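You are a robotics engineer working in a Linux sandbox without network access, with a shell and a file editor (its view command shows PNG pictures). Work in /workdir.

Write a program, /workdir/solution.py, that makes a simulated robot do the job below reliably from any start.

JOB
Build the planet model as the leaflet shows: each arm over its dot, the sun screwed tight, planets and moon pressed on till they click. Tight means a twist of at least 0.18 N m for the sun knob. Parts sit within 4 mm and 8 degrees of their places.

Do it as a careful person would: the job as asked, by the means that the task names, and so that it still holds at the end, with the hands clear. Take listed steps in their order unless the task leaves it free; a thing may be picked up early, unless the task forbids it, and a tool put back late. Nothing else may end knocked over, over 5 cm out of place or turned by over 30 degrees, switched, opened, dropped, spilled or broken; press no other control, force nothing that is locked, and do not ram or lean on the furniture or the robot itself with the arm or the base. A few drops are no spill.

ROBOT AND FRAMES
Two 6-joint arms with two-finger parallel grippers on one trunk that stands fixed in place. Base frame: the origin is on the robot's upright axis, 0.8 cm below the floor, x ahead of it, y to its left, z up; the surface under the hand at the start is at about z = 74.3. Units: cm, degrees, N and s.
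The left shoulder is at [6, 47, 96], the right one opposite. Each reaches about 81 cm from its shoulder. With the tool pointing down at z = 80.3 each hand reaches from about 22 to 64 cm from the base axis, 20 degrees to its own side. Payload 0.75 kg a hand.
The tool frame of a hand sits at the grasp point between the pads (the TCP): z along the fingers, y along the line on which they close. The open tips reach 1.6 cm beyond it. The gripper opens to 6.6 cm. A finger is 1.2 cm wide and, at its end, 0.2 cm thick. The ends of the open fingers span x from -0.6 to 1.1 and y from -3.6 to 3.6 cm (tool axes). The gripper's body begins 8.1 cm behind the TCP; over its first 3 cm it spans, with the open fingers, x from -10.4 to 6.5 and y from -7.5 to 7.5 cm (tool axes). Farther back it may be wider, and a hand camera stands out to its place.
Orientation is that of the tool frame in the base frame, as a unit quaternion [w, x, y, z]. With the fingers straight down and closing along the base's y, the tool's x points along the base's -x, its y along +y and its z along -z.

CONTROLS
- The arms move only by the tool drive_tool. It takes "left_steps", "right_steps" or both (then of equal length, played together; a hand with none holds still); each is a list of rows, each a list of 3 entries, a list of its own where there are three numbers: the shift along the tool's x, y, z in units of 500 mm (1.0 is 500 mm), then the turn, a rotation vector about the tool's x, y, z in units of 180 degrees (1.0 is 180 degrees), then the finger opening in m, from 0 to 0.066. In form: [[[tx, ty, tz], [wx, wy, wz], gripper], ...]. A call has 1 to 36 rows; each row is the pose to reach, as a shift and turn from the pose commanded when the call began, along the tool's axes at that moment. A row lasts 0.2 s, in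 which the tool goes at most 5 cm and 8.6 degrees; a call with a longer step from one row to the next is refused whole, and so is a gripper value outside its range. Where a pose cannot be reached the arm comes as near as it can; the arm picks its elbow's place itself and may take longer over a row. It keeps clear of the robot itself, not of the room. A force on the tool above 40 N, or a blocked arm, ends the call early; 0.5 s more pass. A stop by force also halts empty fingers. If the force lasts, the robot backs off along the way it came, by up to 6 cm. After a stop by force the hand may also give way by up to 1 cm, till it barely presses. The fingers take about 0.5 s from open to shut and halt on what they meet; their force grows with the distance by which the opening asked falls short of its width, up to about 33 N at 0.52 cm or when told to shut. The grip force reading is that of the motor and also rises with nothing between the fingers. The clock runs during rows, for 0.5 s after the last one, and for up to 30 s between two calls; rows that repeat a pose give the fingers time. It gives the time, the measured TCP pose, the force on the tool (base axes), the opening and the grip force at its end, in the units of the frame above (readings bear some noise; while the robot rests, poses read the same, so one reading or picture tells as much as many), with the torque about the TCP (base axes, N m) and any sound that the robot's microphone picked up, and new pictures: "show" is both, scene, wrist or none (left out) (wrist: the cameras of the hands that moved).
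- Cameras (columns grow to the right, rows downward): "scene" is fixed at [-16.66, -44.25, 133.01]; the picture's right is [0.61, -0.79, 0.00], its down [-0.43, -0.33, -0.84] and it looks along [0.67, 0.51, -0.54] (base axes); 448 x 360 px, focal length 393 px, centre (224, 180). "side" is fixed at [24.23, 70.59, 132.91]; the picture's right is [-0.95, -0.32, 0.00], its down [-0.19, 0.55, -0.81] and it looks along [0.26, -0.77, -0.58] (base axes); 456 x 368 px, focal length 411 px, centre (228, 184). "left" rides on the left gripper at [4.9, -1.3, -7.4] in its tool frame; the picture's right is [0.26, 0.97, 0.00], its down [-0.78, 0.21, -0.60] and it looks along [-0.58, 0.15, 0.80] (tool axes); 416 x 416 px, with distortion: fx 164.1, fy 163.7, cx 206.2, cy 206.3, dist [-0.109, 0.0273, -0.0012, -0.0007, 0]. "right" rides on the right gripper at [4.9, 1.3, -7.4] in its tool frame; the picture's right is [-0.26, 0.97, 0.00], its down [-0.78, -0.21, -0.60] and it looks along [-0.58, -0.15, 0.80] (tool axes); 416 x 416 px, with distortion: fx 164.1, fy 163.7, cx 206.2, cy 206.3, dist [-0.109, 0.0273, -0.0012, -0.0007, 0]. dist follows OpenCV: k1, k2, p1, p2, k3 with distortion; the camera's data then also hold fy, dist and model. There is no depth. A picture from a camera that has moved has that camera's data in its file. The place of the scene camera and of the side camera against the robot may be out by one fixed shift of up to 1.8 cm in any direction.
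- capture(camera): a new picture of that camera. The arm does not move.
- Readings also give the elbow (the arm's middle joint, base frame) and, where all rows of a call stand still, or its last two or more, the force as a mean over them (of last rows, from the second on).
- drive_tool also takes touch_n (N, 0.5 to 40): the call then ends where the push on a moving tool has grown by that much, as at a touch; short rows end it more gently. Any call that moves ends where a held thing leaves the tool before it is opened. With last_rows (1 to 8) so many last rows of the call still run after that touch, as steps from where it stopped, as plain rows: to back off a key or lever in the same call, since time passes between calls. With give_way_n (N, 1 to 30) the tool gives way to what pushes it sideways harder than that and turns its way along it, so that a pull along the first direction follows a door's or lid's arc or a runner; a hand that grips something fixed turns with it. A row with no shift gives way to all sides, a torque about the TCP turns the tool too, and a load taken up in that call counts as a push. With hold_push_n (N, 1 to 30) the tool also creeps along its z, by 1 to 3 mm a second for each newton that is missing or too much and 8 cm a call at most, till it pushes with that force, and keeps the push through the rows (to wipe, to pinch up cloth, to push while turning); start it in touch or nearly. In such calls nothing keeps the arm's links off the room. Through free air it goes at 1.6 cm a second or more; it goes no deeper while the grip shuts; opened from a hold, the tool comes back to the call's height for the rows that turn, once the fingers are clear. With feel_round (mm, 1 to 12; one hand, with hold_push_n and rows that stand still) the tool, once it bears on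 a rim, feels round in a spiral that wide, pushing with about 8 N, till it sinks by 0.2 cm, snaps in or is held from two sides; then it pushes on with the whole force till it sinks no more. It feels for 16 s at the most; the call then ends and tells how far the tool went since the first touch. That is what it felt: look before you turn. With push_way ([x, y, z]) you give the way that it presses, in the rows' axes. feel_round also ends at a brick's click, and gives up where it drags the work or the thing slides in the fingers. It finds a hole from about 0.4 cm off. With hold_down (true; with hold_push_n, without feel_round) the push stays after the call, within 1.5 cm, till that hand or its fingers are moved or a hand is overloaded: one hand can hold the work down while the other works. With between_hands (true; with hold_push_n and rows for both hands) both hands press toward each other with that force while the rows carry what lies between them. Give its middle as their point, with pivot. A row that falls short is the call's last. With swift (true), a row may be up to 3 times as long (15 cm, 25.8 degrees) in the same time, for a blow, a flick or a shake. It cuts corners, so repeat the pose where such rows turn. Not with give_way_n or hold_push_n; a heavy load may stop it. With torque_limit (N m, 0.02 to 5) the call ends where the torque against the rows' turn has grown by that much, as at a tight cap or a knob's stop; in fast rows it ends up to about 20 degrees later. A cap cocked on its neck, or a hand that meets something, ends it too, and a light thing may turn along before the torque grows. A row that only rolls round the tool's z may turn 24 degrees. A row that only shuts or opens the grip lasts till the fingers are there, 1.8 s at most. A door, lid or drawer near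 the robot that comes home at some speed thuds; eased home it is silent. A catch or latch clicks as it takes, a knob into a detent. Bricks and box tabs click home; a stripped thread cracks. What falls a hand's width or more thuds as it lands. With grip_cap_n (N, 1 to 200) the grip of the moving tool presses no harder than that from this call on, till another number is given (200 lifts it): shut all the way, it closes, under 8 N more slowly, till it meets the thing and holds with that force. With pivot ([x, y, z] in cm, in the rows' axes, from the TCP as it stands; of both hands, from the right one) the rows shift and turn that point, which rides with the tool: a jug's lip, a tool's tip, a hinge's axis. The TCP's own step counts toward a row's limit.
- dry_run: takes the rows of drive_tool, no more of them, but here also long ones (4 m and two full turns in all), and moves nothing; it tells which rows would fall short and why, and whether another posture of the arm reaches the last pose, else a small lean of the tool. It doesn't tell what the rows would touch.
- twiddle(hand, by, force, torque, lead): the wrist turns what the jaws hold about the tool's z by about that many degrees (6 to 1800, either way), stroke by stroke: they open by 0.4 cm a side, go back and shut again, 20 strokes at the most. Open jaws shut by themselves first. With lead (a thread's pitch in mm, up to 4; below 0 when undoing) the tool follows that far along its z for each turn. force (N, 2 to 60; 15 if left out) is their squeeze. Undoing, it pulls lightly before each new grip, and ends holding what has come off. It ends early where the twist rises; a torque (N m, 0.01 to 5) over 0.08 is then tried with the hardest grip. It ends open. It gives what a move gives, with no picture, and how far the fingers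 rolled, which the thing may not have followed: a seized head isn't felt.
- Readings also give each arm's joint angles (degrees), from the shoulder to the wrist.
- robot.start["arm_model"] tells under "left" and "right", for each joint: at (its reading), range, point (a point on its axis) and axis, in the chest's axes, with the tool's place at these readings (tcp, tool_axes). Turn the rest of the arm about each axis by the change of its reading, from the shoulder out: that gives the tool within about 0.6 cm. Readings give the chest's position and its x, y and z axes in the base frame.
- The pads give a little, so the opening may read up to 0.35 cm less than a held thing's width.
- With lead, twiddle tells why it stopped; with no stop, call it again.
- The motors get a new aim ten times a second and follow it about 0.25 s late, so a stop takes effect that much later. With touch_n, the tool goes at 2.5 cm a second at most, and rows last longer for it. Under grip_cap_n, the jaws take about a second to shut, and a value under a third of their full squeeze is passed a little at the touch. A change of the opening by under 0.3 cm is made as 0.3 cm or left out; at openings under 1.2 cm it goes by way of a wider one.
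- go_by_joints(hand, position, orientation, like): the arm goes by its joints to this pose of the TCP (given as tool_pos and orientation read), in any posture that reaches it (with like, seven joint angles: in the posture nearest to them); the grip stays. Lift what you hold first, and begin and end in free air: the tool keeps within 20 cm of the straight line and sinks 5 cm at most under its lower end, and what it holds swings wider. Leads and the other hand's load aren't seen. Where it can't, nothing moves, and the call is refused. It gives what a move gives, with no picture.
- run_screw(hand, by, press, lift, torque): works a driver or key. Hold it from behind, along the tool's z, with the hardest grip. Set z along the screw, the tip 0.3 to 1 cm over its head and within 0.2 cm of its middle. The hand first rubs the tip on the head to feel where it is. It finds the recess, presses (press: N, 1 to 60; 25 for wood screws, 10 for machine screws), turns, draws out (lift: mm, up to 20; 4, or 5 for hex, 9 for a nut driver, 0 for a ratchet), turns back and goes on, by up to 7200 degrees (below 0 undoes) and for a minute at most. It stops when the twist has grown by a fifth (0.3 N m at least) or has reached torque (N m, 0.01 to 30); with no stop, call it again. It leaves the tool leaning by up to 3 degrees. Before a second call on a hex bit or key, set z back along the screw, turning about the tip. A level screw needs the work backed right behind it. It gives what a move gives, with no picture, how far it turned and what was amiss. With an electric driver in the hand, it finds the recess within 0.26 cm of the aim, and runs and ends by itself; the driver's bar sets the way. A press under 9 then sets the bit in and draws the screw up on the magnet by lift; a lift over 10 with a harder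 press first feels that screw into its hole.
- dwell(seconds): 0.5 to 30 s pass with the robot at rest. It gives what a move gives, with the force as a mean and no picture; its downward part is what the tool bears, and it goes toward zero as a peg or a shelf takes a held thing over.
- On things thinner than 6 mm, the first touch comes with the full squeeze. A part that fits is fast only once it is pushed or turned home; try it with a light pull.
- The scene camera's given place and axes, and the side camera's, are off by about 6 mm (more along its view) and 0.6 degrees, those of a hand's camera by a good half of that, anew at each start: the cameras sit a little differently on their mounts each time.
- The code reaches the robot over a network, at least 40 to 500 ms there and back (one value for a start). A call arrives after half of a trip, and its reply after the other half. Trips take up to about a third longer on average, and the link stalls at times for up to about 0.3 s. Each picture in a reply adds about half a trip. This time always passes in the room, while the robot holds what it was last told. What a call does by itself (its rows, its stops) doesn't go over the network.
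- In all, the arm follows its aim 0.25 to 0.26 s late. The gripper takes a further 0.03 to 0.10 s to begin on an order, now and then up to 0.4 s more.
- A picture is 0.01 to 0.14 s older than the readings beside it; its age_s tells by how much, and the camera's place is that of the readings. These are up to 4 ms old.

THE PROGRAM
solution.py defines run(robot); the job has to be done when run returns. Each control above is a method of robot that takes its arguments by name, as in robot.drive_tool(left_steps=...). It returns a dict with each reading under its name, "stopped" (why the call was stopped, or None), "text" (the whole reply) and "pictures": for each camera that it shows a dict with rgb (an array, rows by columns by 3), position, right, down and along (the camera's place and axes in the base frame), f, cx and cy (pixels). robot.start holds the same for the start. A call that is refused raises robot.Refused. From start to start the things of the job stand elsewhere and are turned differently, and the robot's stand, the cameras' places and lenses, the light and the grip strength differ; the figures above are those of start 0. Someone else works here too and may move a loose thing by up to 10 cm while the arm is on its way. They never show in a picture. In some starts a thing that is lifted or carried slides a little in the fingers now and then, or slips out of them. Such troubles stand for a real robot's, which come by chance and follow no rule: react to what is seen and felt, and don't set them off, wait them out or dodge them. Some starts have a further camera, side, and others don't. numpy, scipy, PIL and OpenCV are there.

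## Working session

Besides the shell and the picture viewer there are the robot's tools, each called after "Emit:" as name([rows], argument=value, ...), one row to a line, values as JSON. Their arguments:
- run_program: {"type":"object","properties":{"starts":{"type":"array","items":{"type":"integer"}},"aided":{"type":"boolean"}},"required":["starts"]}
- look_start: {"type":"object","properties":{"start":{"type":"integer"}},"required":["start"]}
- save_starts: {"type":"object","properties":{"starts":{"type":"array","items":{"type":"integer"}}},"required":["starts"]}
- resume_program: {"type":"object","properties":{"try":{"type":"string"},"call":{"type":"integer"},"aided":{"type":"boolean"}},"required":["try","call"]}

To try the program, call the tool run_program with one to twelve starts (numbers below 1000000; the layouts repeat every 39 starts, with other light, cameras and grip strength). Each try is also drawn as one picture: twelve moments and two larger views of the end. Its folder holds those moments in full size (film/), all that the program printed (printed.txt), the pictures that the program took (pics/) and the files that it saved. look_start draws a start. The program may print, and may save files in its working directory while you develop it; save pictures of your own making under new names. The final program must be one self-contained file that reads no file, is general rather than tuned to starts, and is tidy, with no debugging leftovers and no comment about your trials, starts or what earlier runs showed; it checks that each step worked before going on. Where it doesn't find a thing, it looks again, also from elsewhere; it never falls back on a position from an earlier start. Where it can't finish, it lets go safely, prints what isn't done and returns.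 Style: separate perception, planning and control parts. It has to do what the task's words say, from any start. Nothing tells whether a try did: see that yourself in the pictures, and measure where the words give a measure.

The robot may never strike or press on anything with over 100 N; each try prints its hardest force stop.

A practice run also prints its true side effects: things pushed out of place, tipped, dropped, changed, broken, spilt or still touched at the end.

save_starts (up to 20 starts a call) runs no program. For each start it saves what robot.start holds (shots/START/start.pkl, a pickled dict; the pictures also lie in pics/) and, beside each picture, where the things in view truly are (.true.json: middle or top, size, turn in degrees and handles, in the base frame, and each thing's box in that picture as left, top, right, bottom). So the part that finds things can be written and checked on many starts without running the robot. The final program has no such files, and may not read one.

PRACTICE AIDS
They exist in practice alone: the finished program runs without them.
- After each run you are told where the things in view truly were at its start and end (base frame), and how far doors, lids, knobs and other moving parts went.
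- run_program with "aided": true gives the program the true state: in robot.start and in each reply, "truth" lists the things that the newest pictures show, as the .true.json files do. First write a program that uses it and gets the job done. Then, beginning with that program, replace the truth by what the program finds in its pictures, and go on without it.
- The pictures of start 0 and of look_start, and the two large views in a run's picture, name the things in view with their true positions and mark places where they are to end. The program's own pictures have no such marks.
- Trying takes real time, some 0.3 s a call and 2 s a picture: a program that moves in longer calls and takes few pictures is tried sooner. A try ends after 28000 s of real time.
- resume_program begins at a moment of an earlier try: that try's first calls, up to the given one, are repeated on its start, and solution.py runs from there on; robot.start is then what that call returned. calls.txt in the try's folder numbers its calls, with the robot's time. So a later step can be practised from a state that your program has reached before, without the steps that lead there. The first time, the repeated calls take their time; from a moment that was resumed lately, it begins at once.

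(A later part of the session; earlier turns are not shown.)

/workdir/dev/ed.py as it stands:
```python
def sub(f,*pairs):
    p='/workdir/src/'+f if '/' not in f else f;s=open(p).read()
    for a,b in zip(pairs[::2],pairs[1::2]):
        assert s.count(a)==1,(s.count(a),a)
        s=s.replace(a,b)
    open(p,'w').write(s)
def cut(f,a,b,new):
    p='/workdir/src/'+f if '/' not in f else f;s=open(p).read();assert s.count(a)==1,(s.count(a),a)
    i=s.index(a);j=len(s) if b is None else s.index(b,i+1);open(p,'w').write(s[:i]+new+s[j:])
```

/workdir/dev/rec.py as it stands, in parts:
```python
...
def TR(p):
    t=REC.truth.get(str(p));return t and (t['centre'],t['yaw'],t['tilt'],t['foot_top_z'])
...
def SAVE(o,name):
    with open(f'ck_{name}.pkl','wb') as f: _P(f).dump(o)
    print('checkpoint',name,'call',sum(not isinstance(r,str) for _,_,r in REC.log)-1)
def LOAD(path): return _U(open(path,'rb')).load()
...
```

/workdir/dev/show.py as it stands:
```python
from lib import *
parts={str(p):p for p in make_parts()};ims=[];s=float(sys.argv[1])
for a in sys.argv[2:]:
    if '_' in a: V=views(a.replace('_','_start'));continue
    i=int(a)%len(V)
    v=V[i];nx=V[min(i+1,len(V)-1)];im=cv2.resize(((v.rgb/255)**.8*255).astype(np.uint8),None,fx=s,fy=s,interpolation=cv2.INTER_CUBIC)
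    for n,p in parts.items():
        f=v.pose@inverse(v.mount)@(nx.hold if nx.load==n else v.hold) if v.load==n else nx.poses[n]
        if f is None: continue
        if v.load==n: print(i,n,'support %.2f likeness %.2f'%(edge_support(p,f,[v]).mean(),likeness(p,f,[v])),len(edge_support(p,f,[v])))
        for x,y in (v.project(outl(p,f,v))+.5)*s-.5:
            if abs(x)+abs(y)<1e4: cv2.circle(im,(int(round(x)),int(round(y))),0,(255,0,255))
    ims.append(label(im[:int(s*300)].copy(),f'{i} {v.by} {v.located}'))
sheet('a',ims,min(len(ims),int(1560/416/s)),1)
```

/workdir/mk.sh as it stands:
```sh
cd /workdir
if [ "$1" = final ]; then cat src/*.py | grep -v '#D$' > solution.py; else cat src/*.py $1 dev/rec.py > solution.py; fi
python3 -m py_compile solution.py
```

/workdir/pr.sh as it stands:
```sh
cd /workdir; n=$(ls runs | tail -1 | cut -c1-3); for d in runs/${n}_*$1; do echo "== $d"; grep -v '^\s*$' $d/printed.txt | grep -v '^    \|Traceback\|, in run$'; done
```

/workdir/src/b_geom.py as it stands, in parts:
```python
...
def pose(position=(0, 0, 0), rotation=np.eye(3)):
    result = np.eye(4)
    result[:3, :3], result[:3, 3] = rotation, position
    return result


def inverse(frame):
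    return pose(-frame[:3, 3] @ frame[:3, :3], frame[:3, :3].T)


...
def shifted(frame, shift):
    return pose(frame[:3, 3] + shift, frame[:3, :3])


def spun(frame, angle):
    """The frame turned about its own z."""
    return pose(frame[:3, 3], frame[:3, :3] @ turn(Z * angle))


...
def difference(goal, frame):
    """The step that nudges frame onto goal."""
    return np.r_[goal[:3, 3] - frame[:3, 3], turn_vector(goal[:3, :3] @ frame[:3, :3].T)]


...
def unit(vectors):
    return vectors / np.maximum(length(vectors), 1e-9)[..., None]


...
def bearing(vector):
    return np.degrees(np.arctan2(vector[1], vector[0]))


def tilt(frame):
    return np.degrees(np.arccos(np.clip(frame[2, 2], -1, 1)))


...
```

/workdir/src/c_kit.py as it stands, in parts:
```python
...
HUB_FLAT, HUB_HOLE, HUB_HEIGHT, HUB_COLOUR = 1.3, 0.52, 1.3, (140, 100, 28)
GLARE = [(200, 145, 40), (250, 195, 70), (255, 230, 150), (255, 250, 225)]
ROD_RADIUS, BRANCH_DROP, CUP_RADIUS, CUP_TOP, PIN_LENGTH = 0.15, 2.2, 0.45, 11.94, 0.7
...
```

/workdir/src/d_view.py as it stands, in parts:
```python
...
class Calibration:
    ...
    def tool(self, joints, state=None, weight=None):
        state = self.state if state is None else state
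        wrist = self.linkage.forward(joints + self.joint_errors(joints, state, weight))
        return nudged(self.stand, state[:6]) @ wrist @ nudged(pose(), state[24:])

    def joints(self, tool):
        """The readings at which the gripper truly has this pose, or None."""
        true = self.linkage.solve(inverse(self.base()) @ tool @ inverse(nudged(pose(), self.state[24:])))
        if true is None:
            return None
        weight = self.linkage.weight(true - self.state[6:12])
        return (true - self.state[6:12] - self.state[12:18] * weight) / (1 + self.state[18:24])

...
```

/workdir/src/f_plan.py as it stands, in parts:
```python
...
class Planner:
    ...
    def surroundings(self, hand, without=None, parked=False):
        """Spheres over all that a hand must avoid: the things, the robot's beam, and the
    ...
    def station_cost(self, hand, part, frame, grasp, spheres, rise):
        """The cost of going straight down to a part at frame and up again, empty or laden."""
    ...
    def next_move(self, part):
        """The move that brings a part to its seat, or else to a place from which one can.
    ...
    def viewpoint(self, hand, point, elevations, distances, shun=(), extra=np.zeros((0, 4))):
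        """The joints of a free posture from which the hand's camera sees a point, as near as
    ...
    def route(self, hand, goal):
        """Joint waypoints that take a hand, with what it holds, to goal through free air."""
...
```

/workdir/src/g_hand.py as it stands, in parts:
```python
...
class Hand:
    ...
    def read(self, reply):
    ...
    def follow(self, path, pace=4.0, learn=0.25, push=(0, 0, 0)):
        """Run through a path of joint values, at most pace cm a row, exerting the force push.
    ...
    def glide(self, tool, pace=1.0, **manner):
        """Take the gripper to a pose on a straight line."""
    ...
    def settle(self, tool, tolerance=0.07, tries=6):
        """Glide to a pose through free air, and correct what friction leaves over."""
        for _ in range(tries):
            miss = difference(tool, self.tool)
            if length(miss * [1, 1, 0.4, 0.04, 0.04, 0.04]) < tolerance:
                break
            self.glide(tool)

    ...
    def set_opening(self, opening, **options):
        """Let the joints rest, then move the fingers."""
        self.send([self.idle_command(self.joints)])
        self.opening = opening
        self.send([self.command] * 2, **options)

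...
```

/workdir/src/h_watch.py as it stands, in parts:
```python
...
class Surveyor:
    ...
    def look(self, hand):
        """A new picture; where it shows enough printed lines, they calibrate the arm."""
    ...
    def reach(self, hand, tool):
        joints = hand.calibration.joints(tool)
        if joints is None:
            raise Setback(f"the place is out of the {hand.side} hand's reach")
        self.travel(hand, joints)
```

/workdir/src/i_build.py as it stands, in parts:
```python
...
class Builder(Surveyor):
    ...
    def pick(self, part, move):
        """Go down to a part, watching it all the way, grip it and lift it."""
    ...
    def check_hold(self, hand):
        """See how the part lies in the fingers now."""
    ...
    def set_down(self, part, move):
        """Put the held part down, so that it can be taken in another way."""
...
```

```bash
cd /workdir && sh pr.sh | grep -v '^  \(fit\|hold\|at\|down\|closed\|File\)' | cut -c1-130; for s in 1 2; do sh pr.sh $s | tail -16 | cut -c1-150; done; cd dev; python3 show.py 0.9 013_0 -1 013_1 -1 013_2 -1 013_3 -1
```

```text
== runs/013_start0
([46.3, -3.0, 81.4], -95.0, 0, [75.1, 87.8]) [-1.8  -1.98] []
checkpoint saturn call 36
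saturn arm left lean 30 y-bearing 120 cost 2.8 True 0s
  home [-0.08  0.11 -0.04 -0.09 -0.01 -0.27] [ 3.8 -4.5  9. ]
  end ([46.6, 2.6, 82.6], 86.0, 2, [77.3, 87.8]) ([46.2, -2.9, 81.4], -94.0, 0, [75.1, 87.8]) [-1.85 -1.93]
checkpoint jupiter call 69
jupiter arm right lean 22 y-bearing 120 cost 2.4 True 0s
  home [-0.03 -0.02 -0.11  0.02  0.11 -0.1 ] [ 1.8  0.7 14.2]
  end ([45.8, -7.6, 83.2], -94.0, 2, [78.7, 87.8]) ([46.2, -2.9, 81.4], -94.0, 0, [75.1, 87.8]) [-1.9  -1.99]
checkpoint mars call 109
mars arm left lean 30 y-bearing -120 cost 3.1 True 0s
  home [-0.08  0.1  -0.16  0.17  0.02 -0.16] [-1.8  5.1 10.6]
  end ([49.5, -1.2, 84.0], 26.0, 0, [80.3, 87.7]) ([46.1, -2.9, 81.4], -95.0, 0, [75.1, 87.8]) [-1.93 -1.94]
checkpoint earth call 145
earth arm right lean 30 y-bearing 90 cost 3.8 True 0s
  home [ 0.07 -0.01  0.13  0.14 -0.12 -0.19] [ 4.3  7.6 13.6]
  end ([42.1, -4.9, 84.6], -154.0, 1, [81.5, 87.7]) ([46.1, -2.9, 81.4], -95.0, 0, [75.1, 87.8]) [-1.94 -1.94]
checkpoint venus call 185
venus arm left lean 30 y-bearing -120 cost 2.9 True 0s
  home [ 0.03  0.    0.03  0.04 -0.11 -0.15] [-6.2  6.6 10.6]
  end ([47.9, -4.1, 85.3], -35.0, 0, [82.9, 87.7]) ([46.1, -2.9, 81.4], -95.0, 0, [75.1, 87.8]) [-1.93 -1.96]
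checkpoint mercury call 219
mercury arm right lean 22 y-bearing -120 cost 3.1 True 0s
  home [ 0.01  0.02 -0.15  0.04  0.17 -0.19] [ 9.   7.9 13.8]
  end ([44.9, -2.1, 85.9], 145.0, 0, [84.2, 87.7]) ([46.1, -2.9, 81.4], -95.0, 0, [75.1, 87.8]) [-1.94 -1.96]
checkpoint spacer call 247
<run_path>.Blocked: no hand can get at the spacer collar
CRASH
real 438 cpu 26 views 64
== runs/013_start1
([54.4, 8.8, 79.9], -91.0, 0, [73.5, 86.2]) [ 4.21 10.01] []
checkpoint saturn call 36
saturn arm left lean 40 y-bearing 120 cost 4.9 True 0s
  home [ 0.06 -0.02  0.04 -0.53 -0.06  0.47] [ 6.1 -4.2  9.6]
  end ([54.6, 14.3, 81.0], 88.0, 2, [75.7, 86.2]) ([54.5, 8.7, 79.9], -92.0, 0, [73.5, 86.2]) [4.32 9.91]
checkpoint jupiter call 75
jupiter arm left lean -25 y-bearing 120 cost 5.3 True 0s
  home [ 0.04 -0.01 -0.2   0.02 -0.07  0.15] [-2.8  1.9  8.7]
  end ([54.5, 4.1, 81.7], -89.0, 1, [77.2, 86.2]) ([54.4, 8.8, 79.9], -91.0, 0, [73.5, 86.2]) [4.22 9.97]
checkpoint mars call 114
mars arm left lean 30 y-bearing -60 cost 3.6 False 1s
  put ([63.2, 29.2, 77.2], -56.0, 0, [73.5, 80.9])
mars arm left lean 30 y-bearing -120 cost 3.1 True 0s
  home [ 0.02  0.02  0.08 -0.09  0.05  0.06] [ 4.4 -4.6 11.5]
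  end ([57.7, 10.6, 82.4], 29.0, 0, [78.7, 86.1]) ([54.4, 8.8, 79.9], -91.0, 0, [73.5, 86.2]) [4.22 9.98]
checkpoint earth call 175
earth arm left lean 30 y-bearing 90 cost 3.8 True 0s
  home [-0.05  0.08 -0.08  0.29 -0.02  0.14] [ 6.6 -7.8 13.6]
  end ([50.5, 6.6, 83.0], -152.0, 1, [79.9, 86.1]) ([54.4, 8.8, 79.9], -91.0, 0, [73.5, 86.2]) [4.22 9.98]
checkpoint venus call 204
venus arm left lean 22 y-bearing -60 cost 3.4 True 0s
  home [ 0.03  0.02 -0.06 -0.06 -0.22  0.08] [-0.7  2.2 10.7]
  end ([56.3, 7.7, 83.7], -31.0, 0, [81.3, 86.1]) ([54.4, 8.8, 79.9], -91.0, 0, [73.5, 86.2]) [4.22 9.97]
checkpoint mercury call 240
mercury arm right lean 30 y-bearing 90 cost 3.0 False 1s
  put ([44.9, -8.4, 75.3], 157.0, 0, [73.5, 77.0])
mercury arm left lean -45 y-bearing -90 cost 8.3 True 0s
<run_path>.Setback: the mercury arm is not in the fingers
CRASH
real 503 cpu 31 views 75
== runs/013_start2
([51.5, -4.8, 81.5], -87.0, 0, [75.2, 87.9]) [ 0.2  -5.98] []
checkpoint saturn call 36
saturn arm left lean 30 y-bearing 60 cost 2.0 False 1s
  put ([38.1, 14.6, 80.0], 121.0, 3, [74.6, 85.3])
saturn arm right lean 30 y-bearing -120 cost 2.3 True 0s
  home [ 0.04 -0.04 -0.1  -0.18 -0.22 -0.05] [-3.4 -2.7  9.5]
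  end ([51.2, 0.7, 82.7], 93.0, 2, [77.4, 87.9]) ([51.5, -4.8, 81.5], -87.0, 0, [75.2, 87.9]) [ 0.21 -6.  ]
checkpoint jupiter call 94
jupiter arm right lean 22 y-bearing 60 cost 2.4 True 0s
  home [-0.01  0.02 -0.07  0.02  0.2  -0.04] [ 2.2  2.4 10.8]
  end ([51.7, -9.5, 83.4], -87.0, 1, [79.0, 87.8]) ([51.5, -4.8, 81.5], -87.0, 0, [75.2, 87.9]) [ 0.21 -6.  ]
checkpoint mars call 132
mars arm left lean 30 y-bearing -120 cost 1.9 False 1s
  put ([44.4, 10.8, 78.9], 31.0, 0, [75.2, 82.6])
mars arm right lean 35 y-bearing -90 cost 3.1 True 0s
  home [-0.02  0.03  0.04 -0.25 -0.18  0.32] [ 3.3  1.6 12.1]
  end ([54.7, -2.8, 84.1], 33.0, 0, [80.4, 87.8]) ([51.5, -4.8, 81.5], -87.0, 0, [75.2, 87.9]) [ 0.23 -5.97]
checkpoint earth call 194
earth arm right lean 12 y-bearing 120 cost 3.8 True 0s
<run_path>.Setback: the earth arm is not in the fingers
CRASH
real 441 cpu 28 views 58
== runs/013_start3
([54.3, 0.3, 80.4], -84.0, 0, [74.1, 86.8]) [ 2.21 -1.97] []
checkpoint saturn call 36
saturn arm left lean 30 y-bearing 120 cost 3.4 True 0s
  home [-0.01  0.02 -0.06 -0.04  0.18  0.44] [-4.2  2.6 11.9]
  end ([53.7, 5.8, 81.6], 96.0, 2, [76.3, 86.8]) ([54.3, 0.3, 80.4], -84.0, 0, [74.1, 86.8]) [ 2.21 -2.01]
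checkpoint jupiter call 70
jupiter arm right lean 35 y-bearing -60 cost 1.9 False 1s
  put ([43.2, 14.2, 78.2], 10.0, 4, [73.5, 82.9])
jupiter arm left lean 35 y-bearing -60 cost 2.6 True 0s
  home [ 0.02 -0.01 -0.04  0.1  -0.12 -0.28] [-0.7 -0.6 10.6]
  end ([54.9, -4.3, 82.3], -83.0, 1, [77.9, 86.7]) ([54.3, 0.3, 80.4], -84.0, 0, [74.1, 86.8]) [ 2.23 -2.03]
checkpoint mars call 135
mars arm left lean 40 y-bearing -120 cost 5.6 True 0s
  home [ 0.01  0.04  0.08  0.2  -0.09 -0.05] [-0.6 -0.6 11.9]
  end ([57.4, 2.5, 83.0], 36.0, 0, [79.3, 86.7]) ([54.3, 0.3, 80.4], -84.0, 0, [74.1, 86.8]) [ 2.23 -2.01]
checkpoint earth call 174
earth arm right lean 30 y-bearing 90 cost 4.2 True 0s
  home [ 0.05  0.    0.    0.12 -0.01  0.04] [-2.5 -2.2 12.4]
  end ([50.7, -2.4, 83.5], -143.0, 2, [80.3, 86.8]) ([54.3, 0.3, 80.4], -84.0, 0, [74.1, 86.8]) [ 2.24 -2.01]
checkpoint venus call 210
venus arm left lean 30 y-bearing 90 cost 3.8 False 0s
  put ([40.1, 10.1, 76.5], -81.0, 0, [74.1, 78.9])
venus arm left lean 30 y-bearing -120 cost 2.2 True 0s
  home [ 0.01  0.08 -0.11  0.17 -0.08 -0.14] [ 2.4 -1.4 10.4]
  end ([56.3, -0.5, 84.3], -24.0, 0, [81.9, 86.7]) ([54.3, 0.4, 80.4], -84.0, 0, [74.1, 86.8]) [ 2.21 -1.99]
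checkpoint mercury call 270
mercury arm right lean -25 y-bearing -90 cost 5.8 False 0s
<run_path>.Setback: the mercury arm is not where it was
CRASH
real 525 cpu 29 views 71
  hold 67 True [-0.    0.    0.02  0.07 -0.02 -0.03] tilt 0.2 2.9 ([44.9, -8.6, 80.2], 156.0, 2, [78.3, 82.0])
  hold 68 True [ 0.   -0.    0.02  0.06  0.01  0.04] tilt 0.3 2.9 ([44.9, -8.5, 75.7], 157.0, 2, [73.9, 77.6])
  put ([44.9, -8.4, 75.3], 157.0, 0, [73.5, 77.0])
mercury arm left lean -45 y-bearing -90 cost 8.3 True 0s
  fit 70 True [-0.1  -0.03  0.01 -0.01  0.59  0.44]
  fit 71 True [-0.02  0.01  0.02  0.13  0.14  0.03]
  fit 72 True [ 0.   -0.01 -0.   -0.06 -0.1  -0.09]
  at [0.03 0.11 0.04 0.35 0.01 0.16] [-2.7  6.3  1.6]
  closed 2.9 [0.01 0.13 0.05 0.41 0.21 0.27]
  hold 73 True [ 0.11 -0.1  -0.08 -0.03  0.01 -0.76] tilt 0.9 2.9 ([44.9, -8.2, 81.0], 157.0, 1, [79.3, 82.8])
  File "solution.py", line 1495, in bring
  File "solution.py", line 1475, in thread
  File "solution.py", line 1440, in check_hold
<run_path>.Setback: the mercury arm is not in the fingers
CRASH
real 503 cpu 31 views 75
  down 0.0 0 [-0.    0.01  0.11  0.04  0.08  0.16] [-3.1 -1.4  4. ]
  home [-0.02  0.03  0.04 -0.25 -0.18  0.32] [ 3.3  1.6 12.1]
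  end ([54.7, -2.8, 84.1], 33.0, 0, [80.4, 87.8]) ([51.5, -4.8, 81.5], -87.0, 0, [75.2, 87.9]) [ 0.23 -5.97]
checkpoint earth call 194
earth arm right lean 12 y-bearing 120 cost 3.8 True 0s
  fit 54 True [-0.01  0.02  0.    0.03  0.21  0.29]
  fit 55 True [ 0.   -0.    0.01 -0.23  0.13 -0.05]
  fit 56 True [-0.    0.    0.01 -0.4  -0.13  0.08]
  at [-0.   -0.01  0.04 -0.11 -0.02  0.12] [-0.8 -0.3 -2. ]
  closed 2.52 [-0.   -0.04  0.04 -0.18 -0.04  0.19]
  File "solution.py", line 1494, in bring
  File "solution.py", line 1431, in pick
  File "solution.py", line 1440, in check_hold
<run_path>.Setback: the earth arm is not in the fingers
CRASH
real 441 cpu 28 views 58
74 mercury arm support 0.69 likeness 0.50 78
57 earth arm support 0.97 likeness 0.05 60
```

View /workdir/tmp/a.png

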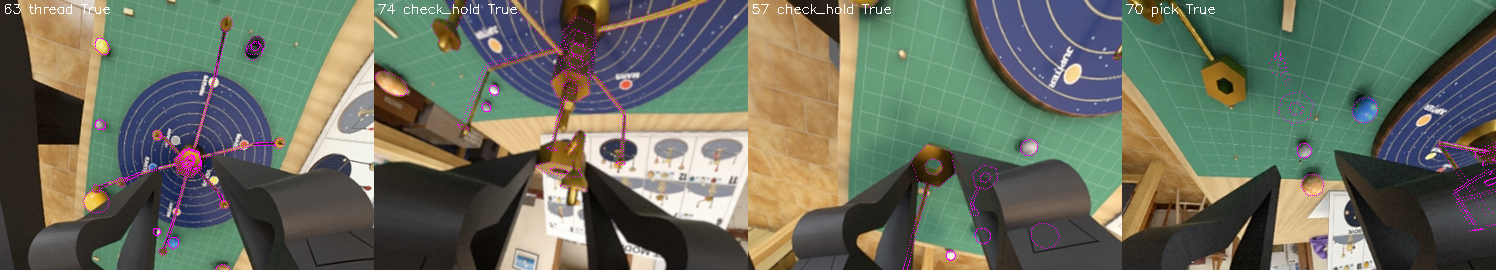

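```bash
cd /workdir && cat > dev/x_b.py <<'E'

def bring(S,p,last):
    for k in range(4):
        t=_time.process_time();m,fin=S.planner.next_move(p);g=m.grasp
        print(p,m.hand.side,'lean %.0f y-bearing %.0f cost %.1f'%(np.degrees(np.arcsin(g[2,0])),bearing(g[:,1]),m.cost),fin,'%.0fs'%(_time.process_time()-t))
        S.pick(p,m)
        if fin: return last(p,m)
        S.set_down(p,m)
def observe(S,h,point,shun=(),el=(0,8,16),ds=(11,14,18,23)):
    o,=[o for o in S.hands if o is not h];o.opening=6.6
    q=S.planner.viewpoint(o,point,el,ds,shun)
    if q is None: print('no viewpoint');return
    o.follow(S.planner.route(o,q));v=S.look(o);print('  obs',v.index,v.located,point-v.position);return v
def extra(h): return {k:v for k,v in h.reply.items() if not k.startswith(('left','right','chest','text','clock','pictures','truth','stopped'))}
def hover(S,p,m):
    h=m.hand;S.reach(h,shifted(m.target,Z*3.5)@inverse(h.hold))
    for z in (1.5,1.4):
        S.check_hold(h);h.settle(shifted(m.target,Z*z)@inverse(h.hold),.05)
    p.pose=h.tool@h.hold;pt=p.pose[:3,3]-Z*p.foot
    v=observe(S,h,pt)
    if v: observe(S,h,pt,[unit(pt-v.position)])
    return m
def run(robot):
    S=LOAD('/workdir/runs/013_start0/ck_spacer.pkl');sc=S.scene
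    for p in sc.parts[6:]: print(p,p.pose[2,3]-p.foot,tilt(p.pose));p.pose=pose(np.r_[p.pose[:2,3],p.foot])
    bring(S,sc.parts[6],S.thread)
    SAVE(S,'sun')
    m=bring(S,sc.parts[7],lambda p,m:hover(S,p,m))
    SAVE((S,m),'hover')
E
cd dev; python3 - <<'E'
from ed import *
sub('c_kit.py','GLARE = [(200','BRASS_SHADES = [(60, 42, 12), (95, 66, 18), (200')
sub('e_find.py','GLARE','BRASS_SHADES')
E
cd ..; sh mk.sh dev/x_b.py
```

```text
(no output)
```

Emit:
resume_program(try="013_start0", call=247, aided=true)

```text
start 0: the program ran to its end; ended at 421 s after 76 calls; force stops 0; side effects: planets sun is still touched; picture: runs/014_start0/film.png
truly, at the start (base frame, cm): star dial middle [46.3, -3.0, 81.4], turned -95.0 degrees; saturn arm middle [32.8, 21.8, 80.1], turned -95.0 degrees; jupiter arm middle [29.0, -25.8, 79.4], turned -95.0 degrees; mars arm middle [43.3, 30.2, 78.8], turned 160.0 degrees; earth arm middle [35.0, -26.2, 78.1], turned -95.0 degrees; venus arm middle [43.9, 21.3, 77.5], turned -110.0 degrees; mercury arm middle [42.3, -31.0, 76.8], turned 100.0 degrees; spacer collar middle [51.9, 14.7, 75.7], turned 177.0 degrees; saturn ball middle [57.6, 28.4, 76.6], turned -136.0 degrees; jupiter ball middle [56.9, -23.8, 76.9], turned -107.0 degrees; mars ball middle [32.4, 32.2, 76.2], turned -6.0 degrees; earth ball middle [46.0, -19.3, 76.3], turned -1.0 degrees; moon ball middle [42.3, -18.1, 75.9], turned 75.0 degrees; venus ball middle [29.2, 11.1, 76.3], turned -83.0 degrees; mercury ball middle [29.8, -0.4, 76.1], turned -175.0 degrees; sun knob middle [30.5, -13.9, 77.3], turned -95.0 degrees
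truly, at the end (base frame, cm): star dial middle [46.1, -2.9, 81.4], turned -95.0 degrees; saturn arm middle [46.5, 2.5, 82.7], turned 86.0 degrees; jupiter arm middle [45.8, -7.5, 83.4], turned -94.0 degrees; mars arm middle [49.5, -1.2, 84.0], turned 26.0 degrees; earth arm middle [42.1, -4.8, 84.6], turned -154.0 degrees; venus arm middle [47.9, -4.1, 85.3], turned -35.0 degrees; mercury arm middle [44.9, -2.1, 85.9], turned 145.0 degrees; spacer collar middle [46.2, -2.9, 86.1], turned -97.0 degrees; saturn ball middle [57.6, 28.5, 76.6], turned -136.0 degrees; jupiter ball middle [56.8, -23.8, 76.9], turned -107.0 degrees; mars ball middle [32.4, 32.2, 76.2], turned -6.0 degrees; earth ball middle [46.0, -19.3, 76.3], turned -1.0 degrees; moon ball middle [42.3, -18.1, 75.9], turned 75.0 degrees; venus ball middle [29.2, 11.1, 76.3], turned -83.0 degrees; mercury ball middle [29.8, -0.4, 76.1], turned -175.0 degrees; sun knob middle [46.1, -2.8, 90.2], turned -63.0 degrees
```

```bash
cd /workdir && sh pr.sh | cut -c1-150; ls runs | tail -1
```

```text
== runs/014_start0
spacer collar -0.21158229950708346 11.836466020339214
sun knob 0.21598056522220777 0.0
venus ball 0.14526019654404188 0.0
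mercury ball 0.12834736399814917 0.0
mars ball 0.018669872761936768 0.0
moon ball 0.1450309571842302 0.0
earth ball 0.2617607951186509 0.0
saturn ball 0.16805841778818742 4.483960768967277
jupiter ball 0.13819833431774065 0.0
spacer collar left lean 30 y-bearing -90 cost 2.4 True 0s
  fit 0 True [-0.12  0.05 -0.01  0.    0.   -0.36]
  fit 1 True [ 0.   -0.   -0.01  0.    0.   -0.7 ]
  fit 2 True [ 0.    0.   -0.02  0.    0.   -0.68]
  at [-0.04 -0.    0.07 -0.06 -0.05 -0.19] [-12.6   5.4   4.2]
  closed 2.15 [-0.02 -0.01  0.08 -0.08 -0.1  -0.17]
  hold 3 True [ 0.04  0.02 -0.01  0.02  0.03  0.56] tilt 0.5 2.15 ([51.9, 14.7, 81.9], 179.0, 0, [81.3, 82.5])
  hold 4 True [ 0.    0.01 -0.02 -0.    0.04  1.76] tilt 0.3 2.15 ([46.1, -3.0, 90.7], -90.0, 0, [90.1, 91.3])
  hold 5 True [-0.03 -0.03  0.    0.01  0.05  2.99] tilt 0.1 2.15 ([46.1, -2.9, 88.9], -92.0, 0, [88.3, 89.5])
  hold 6 True [ 0.01 -0.01  0.    0.    0.03  2.49] tilt 0.3 2.15 ([46.0, -3.0, 88.7], -95.0, 0, [88.1, 89.3])
  down 0.0 0 [ 0.04 -0.03  0.24  0.11  0.19 -0.  ] [0.  0.  3.4]
  home [ 0.02 -0.03 -0.09  0.17  0.14  0.09] [-0.6  1.5 12.1]
  end ([46.2, -2.9, 86.1], -97.0, 0, [85.5, 86.7]) ([46.1, -2.9, 81.4], -95.0, 0, [75.1, 87.8]) [-1.94 -1.96]
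checkpoint sun call 43
sun knob left lean 35 y-bearing -90 cost 0.8 True 0s
  fit 8 True [ 0.02 -0.07  0.    0.   -0.   -0.  ]
  fit 9 True [-0.01  0.   -0.    0.   -0.   -0.  ]
  fit 10 True [-0.01 -0.    0.    0.   -0.   -0.  ]
  at [ 0.03 -0.03  0.08 -0.11  0.08  0.25] [  6.2 -16.9  -5.3]
  closed 3.89 [ 0.04 -0.02  0.12 -0.19  0.16  0.55]
  hold 11 True [-0.01  0.01  0.01  0.   -0.    0.  ] tilt 0.3 3.89 ([30.4, -14.0, 83.5], -94.0, 1, [81.3, 85.7])
  hold 12 True [-0.01 -0.01  0.01 -0.   -0.    0.  ] tilt 0.2 3.89 ([46.2, -2.9, 92.1], -63.0, 1, [89.9, 94.3])
  hold 13 True [ 0.   -0.    0.01 -0.   -0.    0.  ] tilt 0.0 3.89 ([46.0, -2.9, 90.4], -64.0, 1, [88.2, 92.6])
  obs 14 True [-1.48 17.19 -5.42]
  obs 15 True [-1.42 17.18 -5.34]
checkpoint hover call 76
real 106 cpu 4 views 16
014_start0
```

```bash
cd /workdir/dev; python3 show.py 1.8 014_0 13 14
```

```text
13 sun knob support 1.00 likeness 0.56 26
```

View /workdir/tmp/a.png

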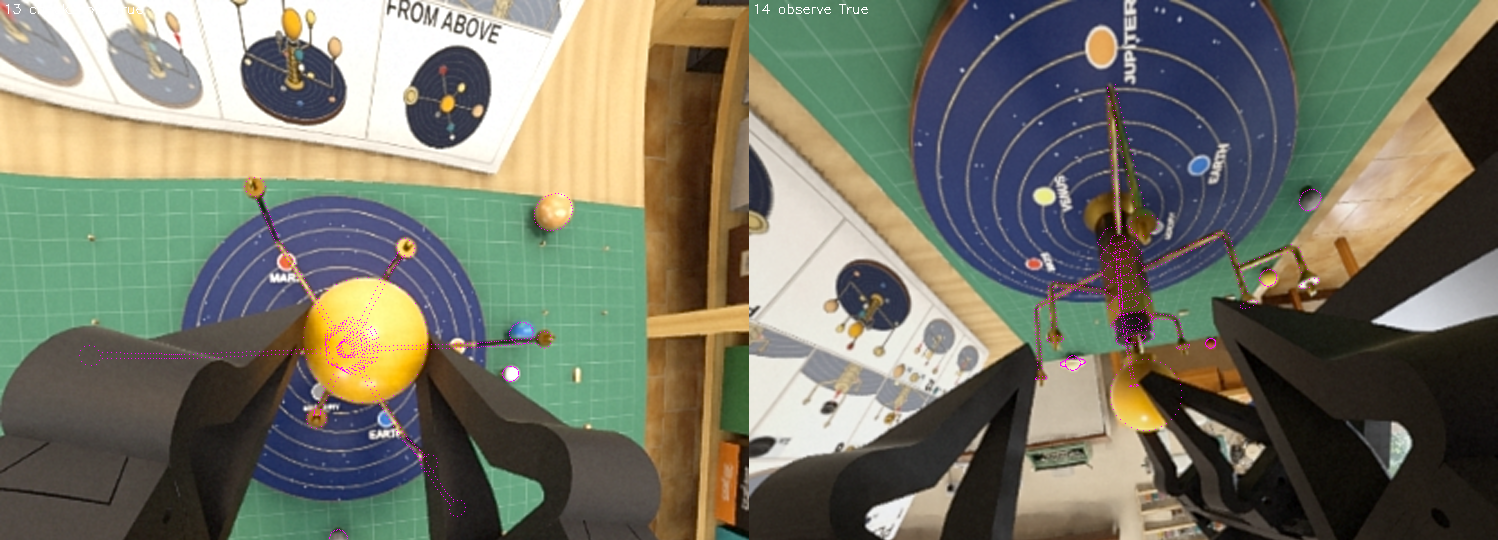

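```bash
cd /workdir; head -2 runs/014_start0/calls.txt | cut -c1-150; tail -2 runs/014_start0/calls.txt | cut -c1-150; python3 - <<'E'
s=open('/workdir/dev/x_b.py').read()
open('/workdir/dev/x_common.py','w').write(s[:s.index('def run(')])
E
cat > dev/x_c.py <<'E'

def run(robot):
    S,m=LOAD('/workdir/runs/014_start0/ck_hover.pkl');sc=S.scene;p=sc.parts[7];h=m.hand;pl=S.planner;o=S.hands[1]
    def rep(t):
        v=S.look(o);print(t,difference(h.tool@h.hold,m.target),h.force,h.reply[h.side+'_torque'],h.width,extra(h),TR(p),TR(sc.dial)[:2])
    for z in (1.0,.6,.2):
        h.glide(shifted(m.target,Z*z)@inverse(h.hold),.3,learn=0);rep(z)
    h.glide(shifted(m.target,Z*.2)@inverse(h.hold),.3,learn=0,push=-4*Z);rep('push')
    g=inverse(h.hold);sp=pl.surroundings(h,p)
    ok=[a for a in range(-120,121,5) if pl.station_cost(h,p,spun(m.target,a),g,sp,0)<np.inf];print(ok)
    lo=hi=0
    while lo-5 in ok: lo-=5
    while hi+5 in ok: hi+=5
    def arc(a,b,z,**k): h.follow([h.calibration.joints(shifted(spun(m.target,x),Z*z)@g) for x in np.linspace(a,b,int(abs(b-a)/4)+2)[1:]],learn=0,**k)
    a=0
    for stroke in range(12):
        z=(h.tool@h.hold)[2,3]-m.target[2,3]
        for b in np.linspace(a,lo,4)[1:]:
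            arc(a,b,z,push=-2*Z);a=b;rep('turn %d'%stroke)
            if abs(TR(sc.dial)[1]+95)>3: return
        h.set_opening(5.2);S.look(o);z=TR(p)[3][0]-86.7;arc(a,hi,z);a=hi;h.settle(shifted(spun(m.target,a),Z*z)@g);h.set_opening(0);rep('regrip');SAVE((S,m,lo,hi),'s%d'%stroke)
E
sh mk.sh "dev/x_common.py dev/x_c.py" 2>&1; sed -i 's/cat src\/\*.py $1 dev/cat src\/*.py dev\/x_common.py $1 dev/' mk.sh; sh mk.sh dev/x_c.py
```

```text
1 1.9 s go_by_joints
2 3.3 s go_by_joints
322 421.0 s drive_tool
323 421.1 s capture
```

Emit:
resume_program(try="014_start0", call=323, aided=true)

```text
start 0: the program ran to its end; ended at 617 s after 205 calls; force stops 0; side effects: planets sun is still touched; picture: runs/015_start0/film.png
truly, at the start (base frame, cm): star dial middle [46.3, -3.0, 81.4], turned -95.0 degrees; saturn arm middle [32.8, 21.8, 80.1], turned -95.0 degrees; jupiter arm middle [29.0, -25.8, 79.4], turned -95.0 degrees; mars arm middle [43.3, 30.2, 78.8], turned 160.0 degrees; earth arm middle [35.0, -26.2, 78.1], turned -95.0 degrees; venus arm middle [43.9, 21.3, 77.5], turned -110.0 degrees; mercury arm middle [42.3, -31.0, 76.8], turned 100.0 degrees; spacer collar middle [51.9, 14.7, 75.7], turned 177.0 degrees; saturn ball middle [57.6, 28.4, 76.6], turned -136.0 degrees; jupiter ball middle [56.9, -23.8, 76.9], turned -107.0 degrees; mars ball middle [32.4, 32.2, 76.2], turned -6.0 degrees; earth ball middle [46.0, -19.3, 76.3], turned -1.0 degrees; moon ball middle [42.3, -18.1, 75.9], turned 75.0 degrees; venus ball middle [29.2, 11.1, 76.3], turned -83.0 degrees; mercury ball middle [29.8, -0.4, 76.1], turned -175.0 degrees; sun knob middle [30.5, -13.9, 77.3], turned -95.0 degrees
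truly, at the end (base frame, cm): star dial middle [45.4, -2.9, 81.4], turned -94.0 degrees; saturn arm middle [45.7, 2.4, 82.7], turned 86.0 degrees; jupiter arm middle [45.1, -7.5, 83.4], turned -94.0 degrees; mars arm middle [48.8, -1.2, 84.0], turned 26.0 degrees; earth arm middle [41.4, -5.0, 84.6], turned -153.0 degrees; venus arm middle [47.2, -4.1, 85.3], turned -34.0 degrees; mercury arm middle [44.2, -2.1, 85.9], turned 146.0 degrees; spacer collar middle [45.4, -3.0, 86.1], turned -98.0 degrees; saturn ball middle [57.5, 28.5, 76.6], turned -136.0 degrees; jupiter ball middle [56.8, -23.7, 76.9], turned -107.0 degrees; mars ball middle [32.4, 32.2, 76.2], turned -6.0 degrees; earth ball middle [45.9, -19.2, 76.3], turned -1.0 degrees; moon ball middle [42.2, -18.0, 75.9], turned 75.0 degrees; venus ball middle [29.2, 11.2, 76.3], turned -83.0 degrees; mercury ball middle [29.8, -0.4, 76.1], turned -175.0 degrees; sun knob middle [45.4, -2.9, 89.3], turned 15.0 degrees
```

```bash
cd /workdir && sh pr.sh | cut -c1-220; ls runs | tail -1
```

```text
== runs/015_start0
1.0 [ 0.07  0.18  1.12  0.27 -0.21  0.  ] [0.5 1.3 4.2] [0.0, 0.02, -0.03] 3.89 {} ([46.2, -2.7, 89.9], -64.0, 1, [87.7, 92.2]) ([46.1, -2.9, 81.4], -95.0)
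0.6 [ 0.03 -0.1   0.8  -0.26 -0.27  0.11] [0.8 1.  2.7] [0.22, -0.01, -0.03] 3.89 {} ([46.1, -2.9, 89.6], -64.0, 1, [87.4, 91.8]) ([46.1, -2.9, 81.4], -95.0)
0.2 [ 0.05 -0.04  0.62 -0.37 -0.27  0.1 ] [ 1.6 -5.6  9.3] [0.14, 0.25, 0.13] 3.89 {} ([46.1, -2.9, 89.4], -64.0, 0, [87.3, 91.6]) ([46.1, -2.9, 81.4], -94.0)
push [ 0.04 -0.04  0.62 -0.35 -0.47  0.06] [ 1.1 -2.5  9.4] [-0.03, 0.2, -0.01] 3.89 {} ([46.1, -2.9, 89.4], -64.0, 0, [87.3, 91.6]) ([46.1, -2.9, 81.4], -94.0)
[-95, -90, -85, -80, -75, -70, -65, -60, -55, -50, -45, -40, -25, -20, -15, -10, -5, 0, 5, 10, 15, 20, 25, 30]
turn 0 [ 0.02 -0.02  0.61 -0.1   0.1  -8.12] [ 10.1 -15.5  -0.8] [-0.05, -0.05, 0.1] 3.89 {} ([46.1, -2.9, 89.4], -72.0, 0, [87.3, 91.6]) ([46.1, -2.9, 81.4], -94.0)
turn 0 [  0.02  -0.05   0.63  -0.12   0.09 -16.66] [  9.7 -14.7  -1.9] [-0.08, -0.08, 0.11] 3.87 {} ([46.1, -2.9, 89.4], -81.0, 0, [87.3, 91.6]) ([46.1, -2.9, 81.4], -94.0)
turn 0 [  0.02  -0.05   0.63  -0.19  -0.04 -24.76] [ 11.  -15.1  -0.3] [-0.02, -0.08, 0.13] 3.87 {} ([46.1, -2.9, 89.4], -89.0, 0, [87.3, 91.6]) ([46.1, -2.9, 81.4], -94.0)
regrip [ 0.01  0.04  0.53  0.22  0.1  29.62] [-2.2  3.5  0.5] [-0.2, 0.05, -0.04] 3.95 {} ([46.1, -2.9, 89.4], -89.0, 0, [87.3, 91.6]) ([46.1, -2.9, 81.4], -94.0)
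checkpoint s0 call 27
turn 1 [-0.01  0.02  0.56 -0.01 -0.34 11.12] [ 11.4 -19.7  -0.5] [0.37, -0.09, 0.1] 3.95 {} ([46.1, -2.9, 89.4], -107.0, 0, [87.3, 91.6]) ([46.1, -2.9, 81.4], -95.0)
turn 1 [-0.01 -0.01  0.54 -0.03 -0.3  -6.59] [ 11.1 -16.8   0.4] [0.09, 0.08, 0.09] 3.95 {} ([46.0, -2.9, 89.4], -125.0, 0, [87.3, 91.6]) ([46.1, -2.9, 81.4], -95.0)
turn 1 [ -0.05   0.06   0.55  -0.08  -0.43 -25.17] [ 11.2 -16.   -0.5] [0.15, 0.11, 0.11] 3.95 {} ([46.0, -2.8, 89.4], -144.0, 0, [87.3, 91.6]) ([46.0, -2.8, 81.4], -94.0)
regrip [ 0.05  0.09  0.84 -0.53 -0.11 29.97] [-2.3  5.7 -0.1] [0.12, -0.07, 0.05] 3.98 {} ([46.0, -2.9, 89.4], -146.0, 0, [87.3, 91.6]) ([46.0, -2.9, 81.4], -94.0)
checkpoint s1 call 40
turn 2 [ 0.05  0.    0.85 -0.34  0.09 11.48] [ 12.2 -20.4   0.9] [0.07, 0.05, 0.17] 3.98 {} ([46.0, -2.9, 89.4], -164.0, 0, [87.3, 91.6]) ([46.0, -2.9, 81.4], -94.0)
turn 2 [-0.04  0.07  0.85 -0.45 -0.15 -6.67] [ 10.6 -18.3   0.4] [0.12, 0.05, 0.11] 3.96 {} ([45.9, -2.7, 89.4], 178.0, 0, [87.3, 91.6]) ([45.9, -2.7, 81.4], -94.0)
turn 2 [ -0.09   0.07   0.86  -0.3    0.05 -24.47] [  9.9 -13.1   0.1] [-0.1, 0.3, 0.11] 3.96 {} ([45.9, -2.7, 89.4], 160.0, 0, [87.2, 91.6]) ([45.9, -2.7, 81.4], -94.0)
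regrip [ 0.11  0.06  0.2  -0.07 -0.11 29.66] [-3.7  6.8 -0.6] [-0.08, -0.21, 0.01] 3.95 {} ([46.0, -2.9, 89.4], 159.0, 0, [87.2, 91.6]) ([46.0, -2.9, 81.4], -94.0)
checkpoint s2 call 53
turn 3 [ 0.12 -0.02  0.18 -0.36 -0.12 11.48] [ 12.1 -20.1   0.5] [0.19, -0.07, 0.13] 3.94 {} ([45.9, -2.9, 89.4], 141.0, 0, [87.2, 91.6]) ([45.9, -2.9, 81.4], -94.0)
turn 3 [ 0.01 -0.06  0.2  -0.41 -0.24 -6.65] [  9.9 -17.3   0.9] [0.07, 0.1, 0.13] 3.93 {} ([45.9, -2.8, 89.4], 123.0, 0, [87.2, 91.6]) ([45.9, -2.8, 81.4], -94.0)
turn 3 [ -0.09  -0.05   0.18  -0.28  -0.13 -24.64] [ 10.7 -15.3   0. ] [-0.13, 0.18, 0.11] 3.93 {} ([45.8, -2.7, 89.4], 105.0, 0, [87.2, 91.6]) ([45.8, -2.7, 81.4], -94.0)
regrip [-0.08  0.11  0.15  0.19 -0.05 29.94] [ 11.  -21.2   1.1] [0.24, 0.21, 0.01] 3.95 {} ([45.8, -2.8, 89.4], 104.0, 0, [87.2, 91.6]) ([45.8, -2.8, 81.4], -94.0)
checkpoint s3 call 66
turn 4 [-0.08 -0.    0.16 -0.29 -0.19 11.12] [ 12.6 -19.7   0. ] [0.36, -0.08, 0.09] 3.95 {} ([45.8, -2.8, 89.4], 86.0, 0, [87.2, 91.6]) ([45.8, -2.8, 81.4], -94.0)
turn 4 [-0.13 -0.01  0.13 -0.12 -0.46 -6.9 ] [  9.2 -16.2  -0.4] [0.06, -0.08, 0.12] 3.94 {} ([45.8, -2.8, 89.4], 68.0, 0, [87.2, 91.5]) ([45.8, -2.8, 81.4], -94.0)
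turn 4 [ -0.17  -0.06   0.15   0.15  -0.54 -25.17] [ 11.9 -18.   -0.3] [0.21, 0.07, 0.11] 3.93 {} ([45.8, -2.8, 89.4], 49.0, 0, [87.2, 91.5]) ([45.8, -2.8, 81.4], -94.0)
regrip [ 0.26  0.09  1.57 -0.39 -0.55 30.19] [-8.9 17.7 -0.6] [-0.11, -0.24, 0.03] 3.8 {} ([45.8, -3.0, 89.4], 47.0, 0, [87.2, 91.5]) ([45.8, -3.0, 81.4], -94.0)
checkpoint s4 call 85
turn 5 [ 0.16 -0.    1.59 -0.4  -0.26 11.78] [ 12.4 -20.3   0.8] [-0.04, 0.07, 0.15] 3.8 {} ([45.7, -2.8, 89.4], 29.0, 0, [87.2, 91.5]) ([45.7, -2.8, 81.4], -94.0)
turn 5 [ 0.01 -0.06  1.59 -0.31 -0.   -6.58] [ 11.4 -17.4   0.7] [-0.11, -0.08, 0.13] 3.8 {} ([45.6, -2.7, 89.4], 11.0, 0, [87.2, 91.5]) ([45.6, -2.7, 81.4], -93.0)
turn 5 [ -0.1   -0.17   1.57  -0.28  -0.14 -24.71] [ 10.8 -17.1   0. ] [-0.13, 0.2, 0.11] 3.8 {} ([45.6, -2.6, 89.4], -7.0, 0, [87.2, 91.5]) ([45.6, -2.6, 81.4], -93.0)
regrip [-0.05  0.14  0.59  0.17  0.07 29.91] [  9.7 -18.6   2.8] [0.32, 0.28, 0.06] 3.93 {} ([45.7, -2.8, 89.4], -8.0, 0, [87.2, 91.5]) ([45.7, -2.8, 81.4], -93.0)
checkpoint s5 call 104
turn 6 [-0.06 -0.02  0.6   0.15 -0.1  11.67] [  9.9 -17.6   0.8] [0.25, -0.05, 0.11] 3.93 {} ([45.7, -2.8, 89.4], -26.0, 0, [87.2, 91.5]) ([45.7, -2.8, 81.4], -93.0)
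turn 6 [-0.08 -0.14  0.58  0.04 -0.44 -7.01] [  9.8 -16.6  -0.5] [0.21, -0.22, 0.11] 3.93 {} ([45.7, -2.8, 89.4], -45.0, 0, [87.2, 91.5]) ([45.7, -2.8, 81.4], -93.0)
turn 6 [ -0.13  -0.23   0.63  -0.05  -0.63 -25.15] [  8.5 -13.8   0.5] [0.0, -0.11, 0.08] 3.93 {} ([45.7, -2.8, 89.3], -63.0, 0, [87.2, 91.5]) ([45.7, -2.8, 81.4], -93.0)
regrip [ 0.03  0.09  0.44 -0.04 -0.06 30.13] [-2.6  8.3  0.2] [-0.15, -0.19, -0.1] 3.87 {} ([45.7, -2.9, 89.4], -64.0, 0, [87.2, 91.5]) ([45.7, -2.9, 81.4], -93.0)
checkpoint s6 call 120
turn 7 [-0.02 -0.01  0.45 -0.04 -0.37 11.18] [ 12.3 -20.8   0.5] [0.42, -0.02, 0.19] 3.87 {} ([45.6, -2.8, 89.3], -83.0, 0, [87.2, 91.5]) ([45.6, -2.8, 81.4], -93.0)
turn 7 [-0.07 -0.18  0.46 -0.14 -0.58 -6.86] [  9.9 -17.4  -0.1] [0.18, 0.05, 0.13] 3.87 {} ([45.6, -2.8, 89.3], -101.0, 0, [87.2, 91.5]) ([45.6, -2.8, 81.4], -93.0)
turn 7 [ -0.15  -0.26   0.45  -0.12  -0.56 -25.51] [ 10.1 -15.9   0.3] [0.2, 0.02, 0.11] 3.87 {} ([45.6, -2.8, 89.3], -120.0, 0, [87.2, 91.5]) ([45.6, -2.8, 81.4], -93.0)
regrip [-0.15  0.26 -0.85  1.2   0.83 29.99] [-4.5  6.8 -0.1] [0.13, -0.11, 0.02] 3.59 {} ([45.5, -2.8, 89.3], -121.0, 0, [87.2, 91.5]) ([45.5, -2.8, 81.4], -93.0)
checkpoint s7 call 139
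turn 8 [-0.05  0.05 -0.85  0.79 -0.48 10.95] [  9.6 -18.7  -0.3] [0.69, 0.04, 0.15] 3.59 {} ([45.5, -2.8, 89.3], -140.0, 0, [87.2, 91.5]) ([45.5, -2.8, 81.4], -93.0)
turn 8 [-0.12 -0.11 -0.83  0.62 -0.52 -7.12] [ 10.8 -17.8   0.7] [0.33, -0.22, 0.11] 3.59 {} ([45.5, -2.8, 89.3], -158.0, 0, [87.2, 91.5]) ([45.5, -2.8, 81.4], -94.0)
turn 8 [ -0.19  -0.2   -0.86   0.49  -0.49 -25.88] [  6.7 -11.7   0.3] [0.2, -0.3, 0.05] 3.59 {} ([45.5, -2.8, 89.3], -177.0, 0, [87.2, 91.5]) ([45.5, -2.8, 81.4], -94.0)
regrip [-0.05  0.2   0.3   0.29 -0.05 29.65] [ 3.1 -7.8  0.1] [0.07, 0.14, 0.14] 3.9 {} ([45.5, -2.8, 89.3], -178.0, 0, [87.2, 91.5]) ([45.5, -2.8, 81.4], -94.0)
checkpoint s8 call 157
turn 9 [-0.02  0.    0.31  0.25 -0.2  11.86] [ 10.3 -17.1   1. ] [0.15, 0.09, 0.13] 3.9 {} ([45.5, -2.8, 89.3], 164.0, 0, [87.1, 91.5]) ([45.5, -2.8, 81.4], -94.0)
turn 9 [-0.07 -0.22  0.32  0.16 -0.34 -6.87] [ 11.1 -19.5  -0.1] [0.11, -0.18, 0.11] 3.9 {} ([45.5, -2.8, 89.3], 145.0, 0, [87.1, 91.5]) ([45.5, -2.8, 81.4], -94.0)
turn 9 [ -0.16  -0.36   0.32   0.06  -0.48 -25.24] [  7.1 -12.2  -0.3] [0.0, -0.12, 0.09] 3.89 {} ([45.5, -2.8, 89.3], 127.0, 0, [87.1, 91.5]) ([45.5, -2.8, 81.4], -94.0)
regrip [ 0.03  0.1   0.14 -0.   -0.46 30.2 ] [ 10.2 -18.5   2.7] [0.19, 0.24, 0.01] 3.89 {} ([45.5, -2.9, 89.3], 126.0, 0, [87.1, 91.5]) ([45.5, -2.9, 81.4], -94.0)
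checkpoint s9 call 176
turn 10 [ 0.05 -0.12  0.14  0.09 -0.1  11.8 ] [  9.5 -16.2   1.1] [-0.03, 0.08, 0.11] 3.87 {} ([45.5, -2.9, 89.3], 108.0, 0, [87.1, 91.5]) ([45.5, -2.9, 81.4], -94.0)
turn 10 [ 0.02 -0.35  0.19  0.05 -0.14 -7.03] [  9.3 -16.6   0.4] [-0.01, -0.1, 0.13] 3.87 {} ([45.5, -2.9, 89.3], 89.0, 0, [87.1, 91.5]) ([45.5, -2.9, 81.4], -94.0)
turn 10 [ -0.11  -0.44   0.15   0.07  -0.28 -24.95] [  9.  -15.1   0.3] [-0.06, 0.16, 0.1] 3.87 {} ([45.5, -2.9, 89.3], 71.0, 0, [87.1, 91.4]) ([45.5, -2.9, 81.4], -94.0)
regrip [ 0.12 -0.03  0.31  0.31 -0.2  29.97] [  8.3 -18.4   2.9] [0.19, 0.31, 0.03] 3.94 {} ([45.6, -3.1, 89.3], 70.0, 0, [87.1, 91.4]) ([45.6, -3.1, 81.4], -94.0)
checkpoint s10 call 189
turn 11 [ 0.09 -0.26  0.31 -0.02 -0.31 11.34] [ 12.1 -20.4   0. ] [0.43, -0.03, 0.14] 3.94 {} ([45.5, -3.1, 89.3], 52.0, 0, [87.1, 91.4]) ([45.5, -3.1, 81.4], -94.0)
turn 11 [-0.04 -0.37  0.34 -0.21 -0.68 -6.93] [ 10.6 -18.3   0.2] [0.21, 0.09, 0.12] 3.94 {} ([45.4, -2.9, 89.3], 33.0, 0, [87.1, 91.4]) ([45.4, -2.9, 81.4], -94.0)
turn 11 [ -0.17  -0.51   0.34  -0.22  -0.52 -25.51] [  9.7 -17.4   0. ] [0.14, 0.06, 0.08] 3.94 {} ([45.4, -2.9, 89.3], 15.0, 0, [87.1, 91.4]) ([45.4, -2.9, 81.4], -94.0)
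regrip [ 0.01  0.15  0.07  0.25  0.04 29.93] [-2.5  4.4 -0.8] [-0.1, 0.02, -0.09] 3.86 {} ([45.4, -2.9, 89.3], 15.0, 0, [87.1, 91.4]) ([45.4, -2.9, 81.4], -94.0)
checkpoint s11 call 205
real 514 cpu 7 views 64
015_start0
```

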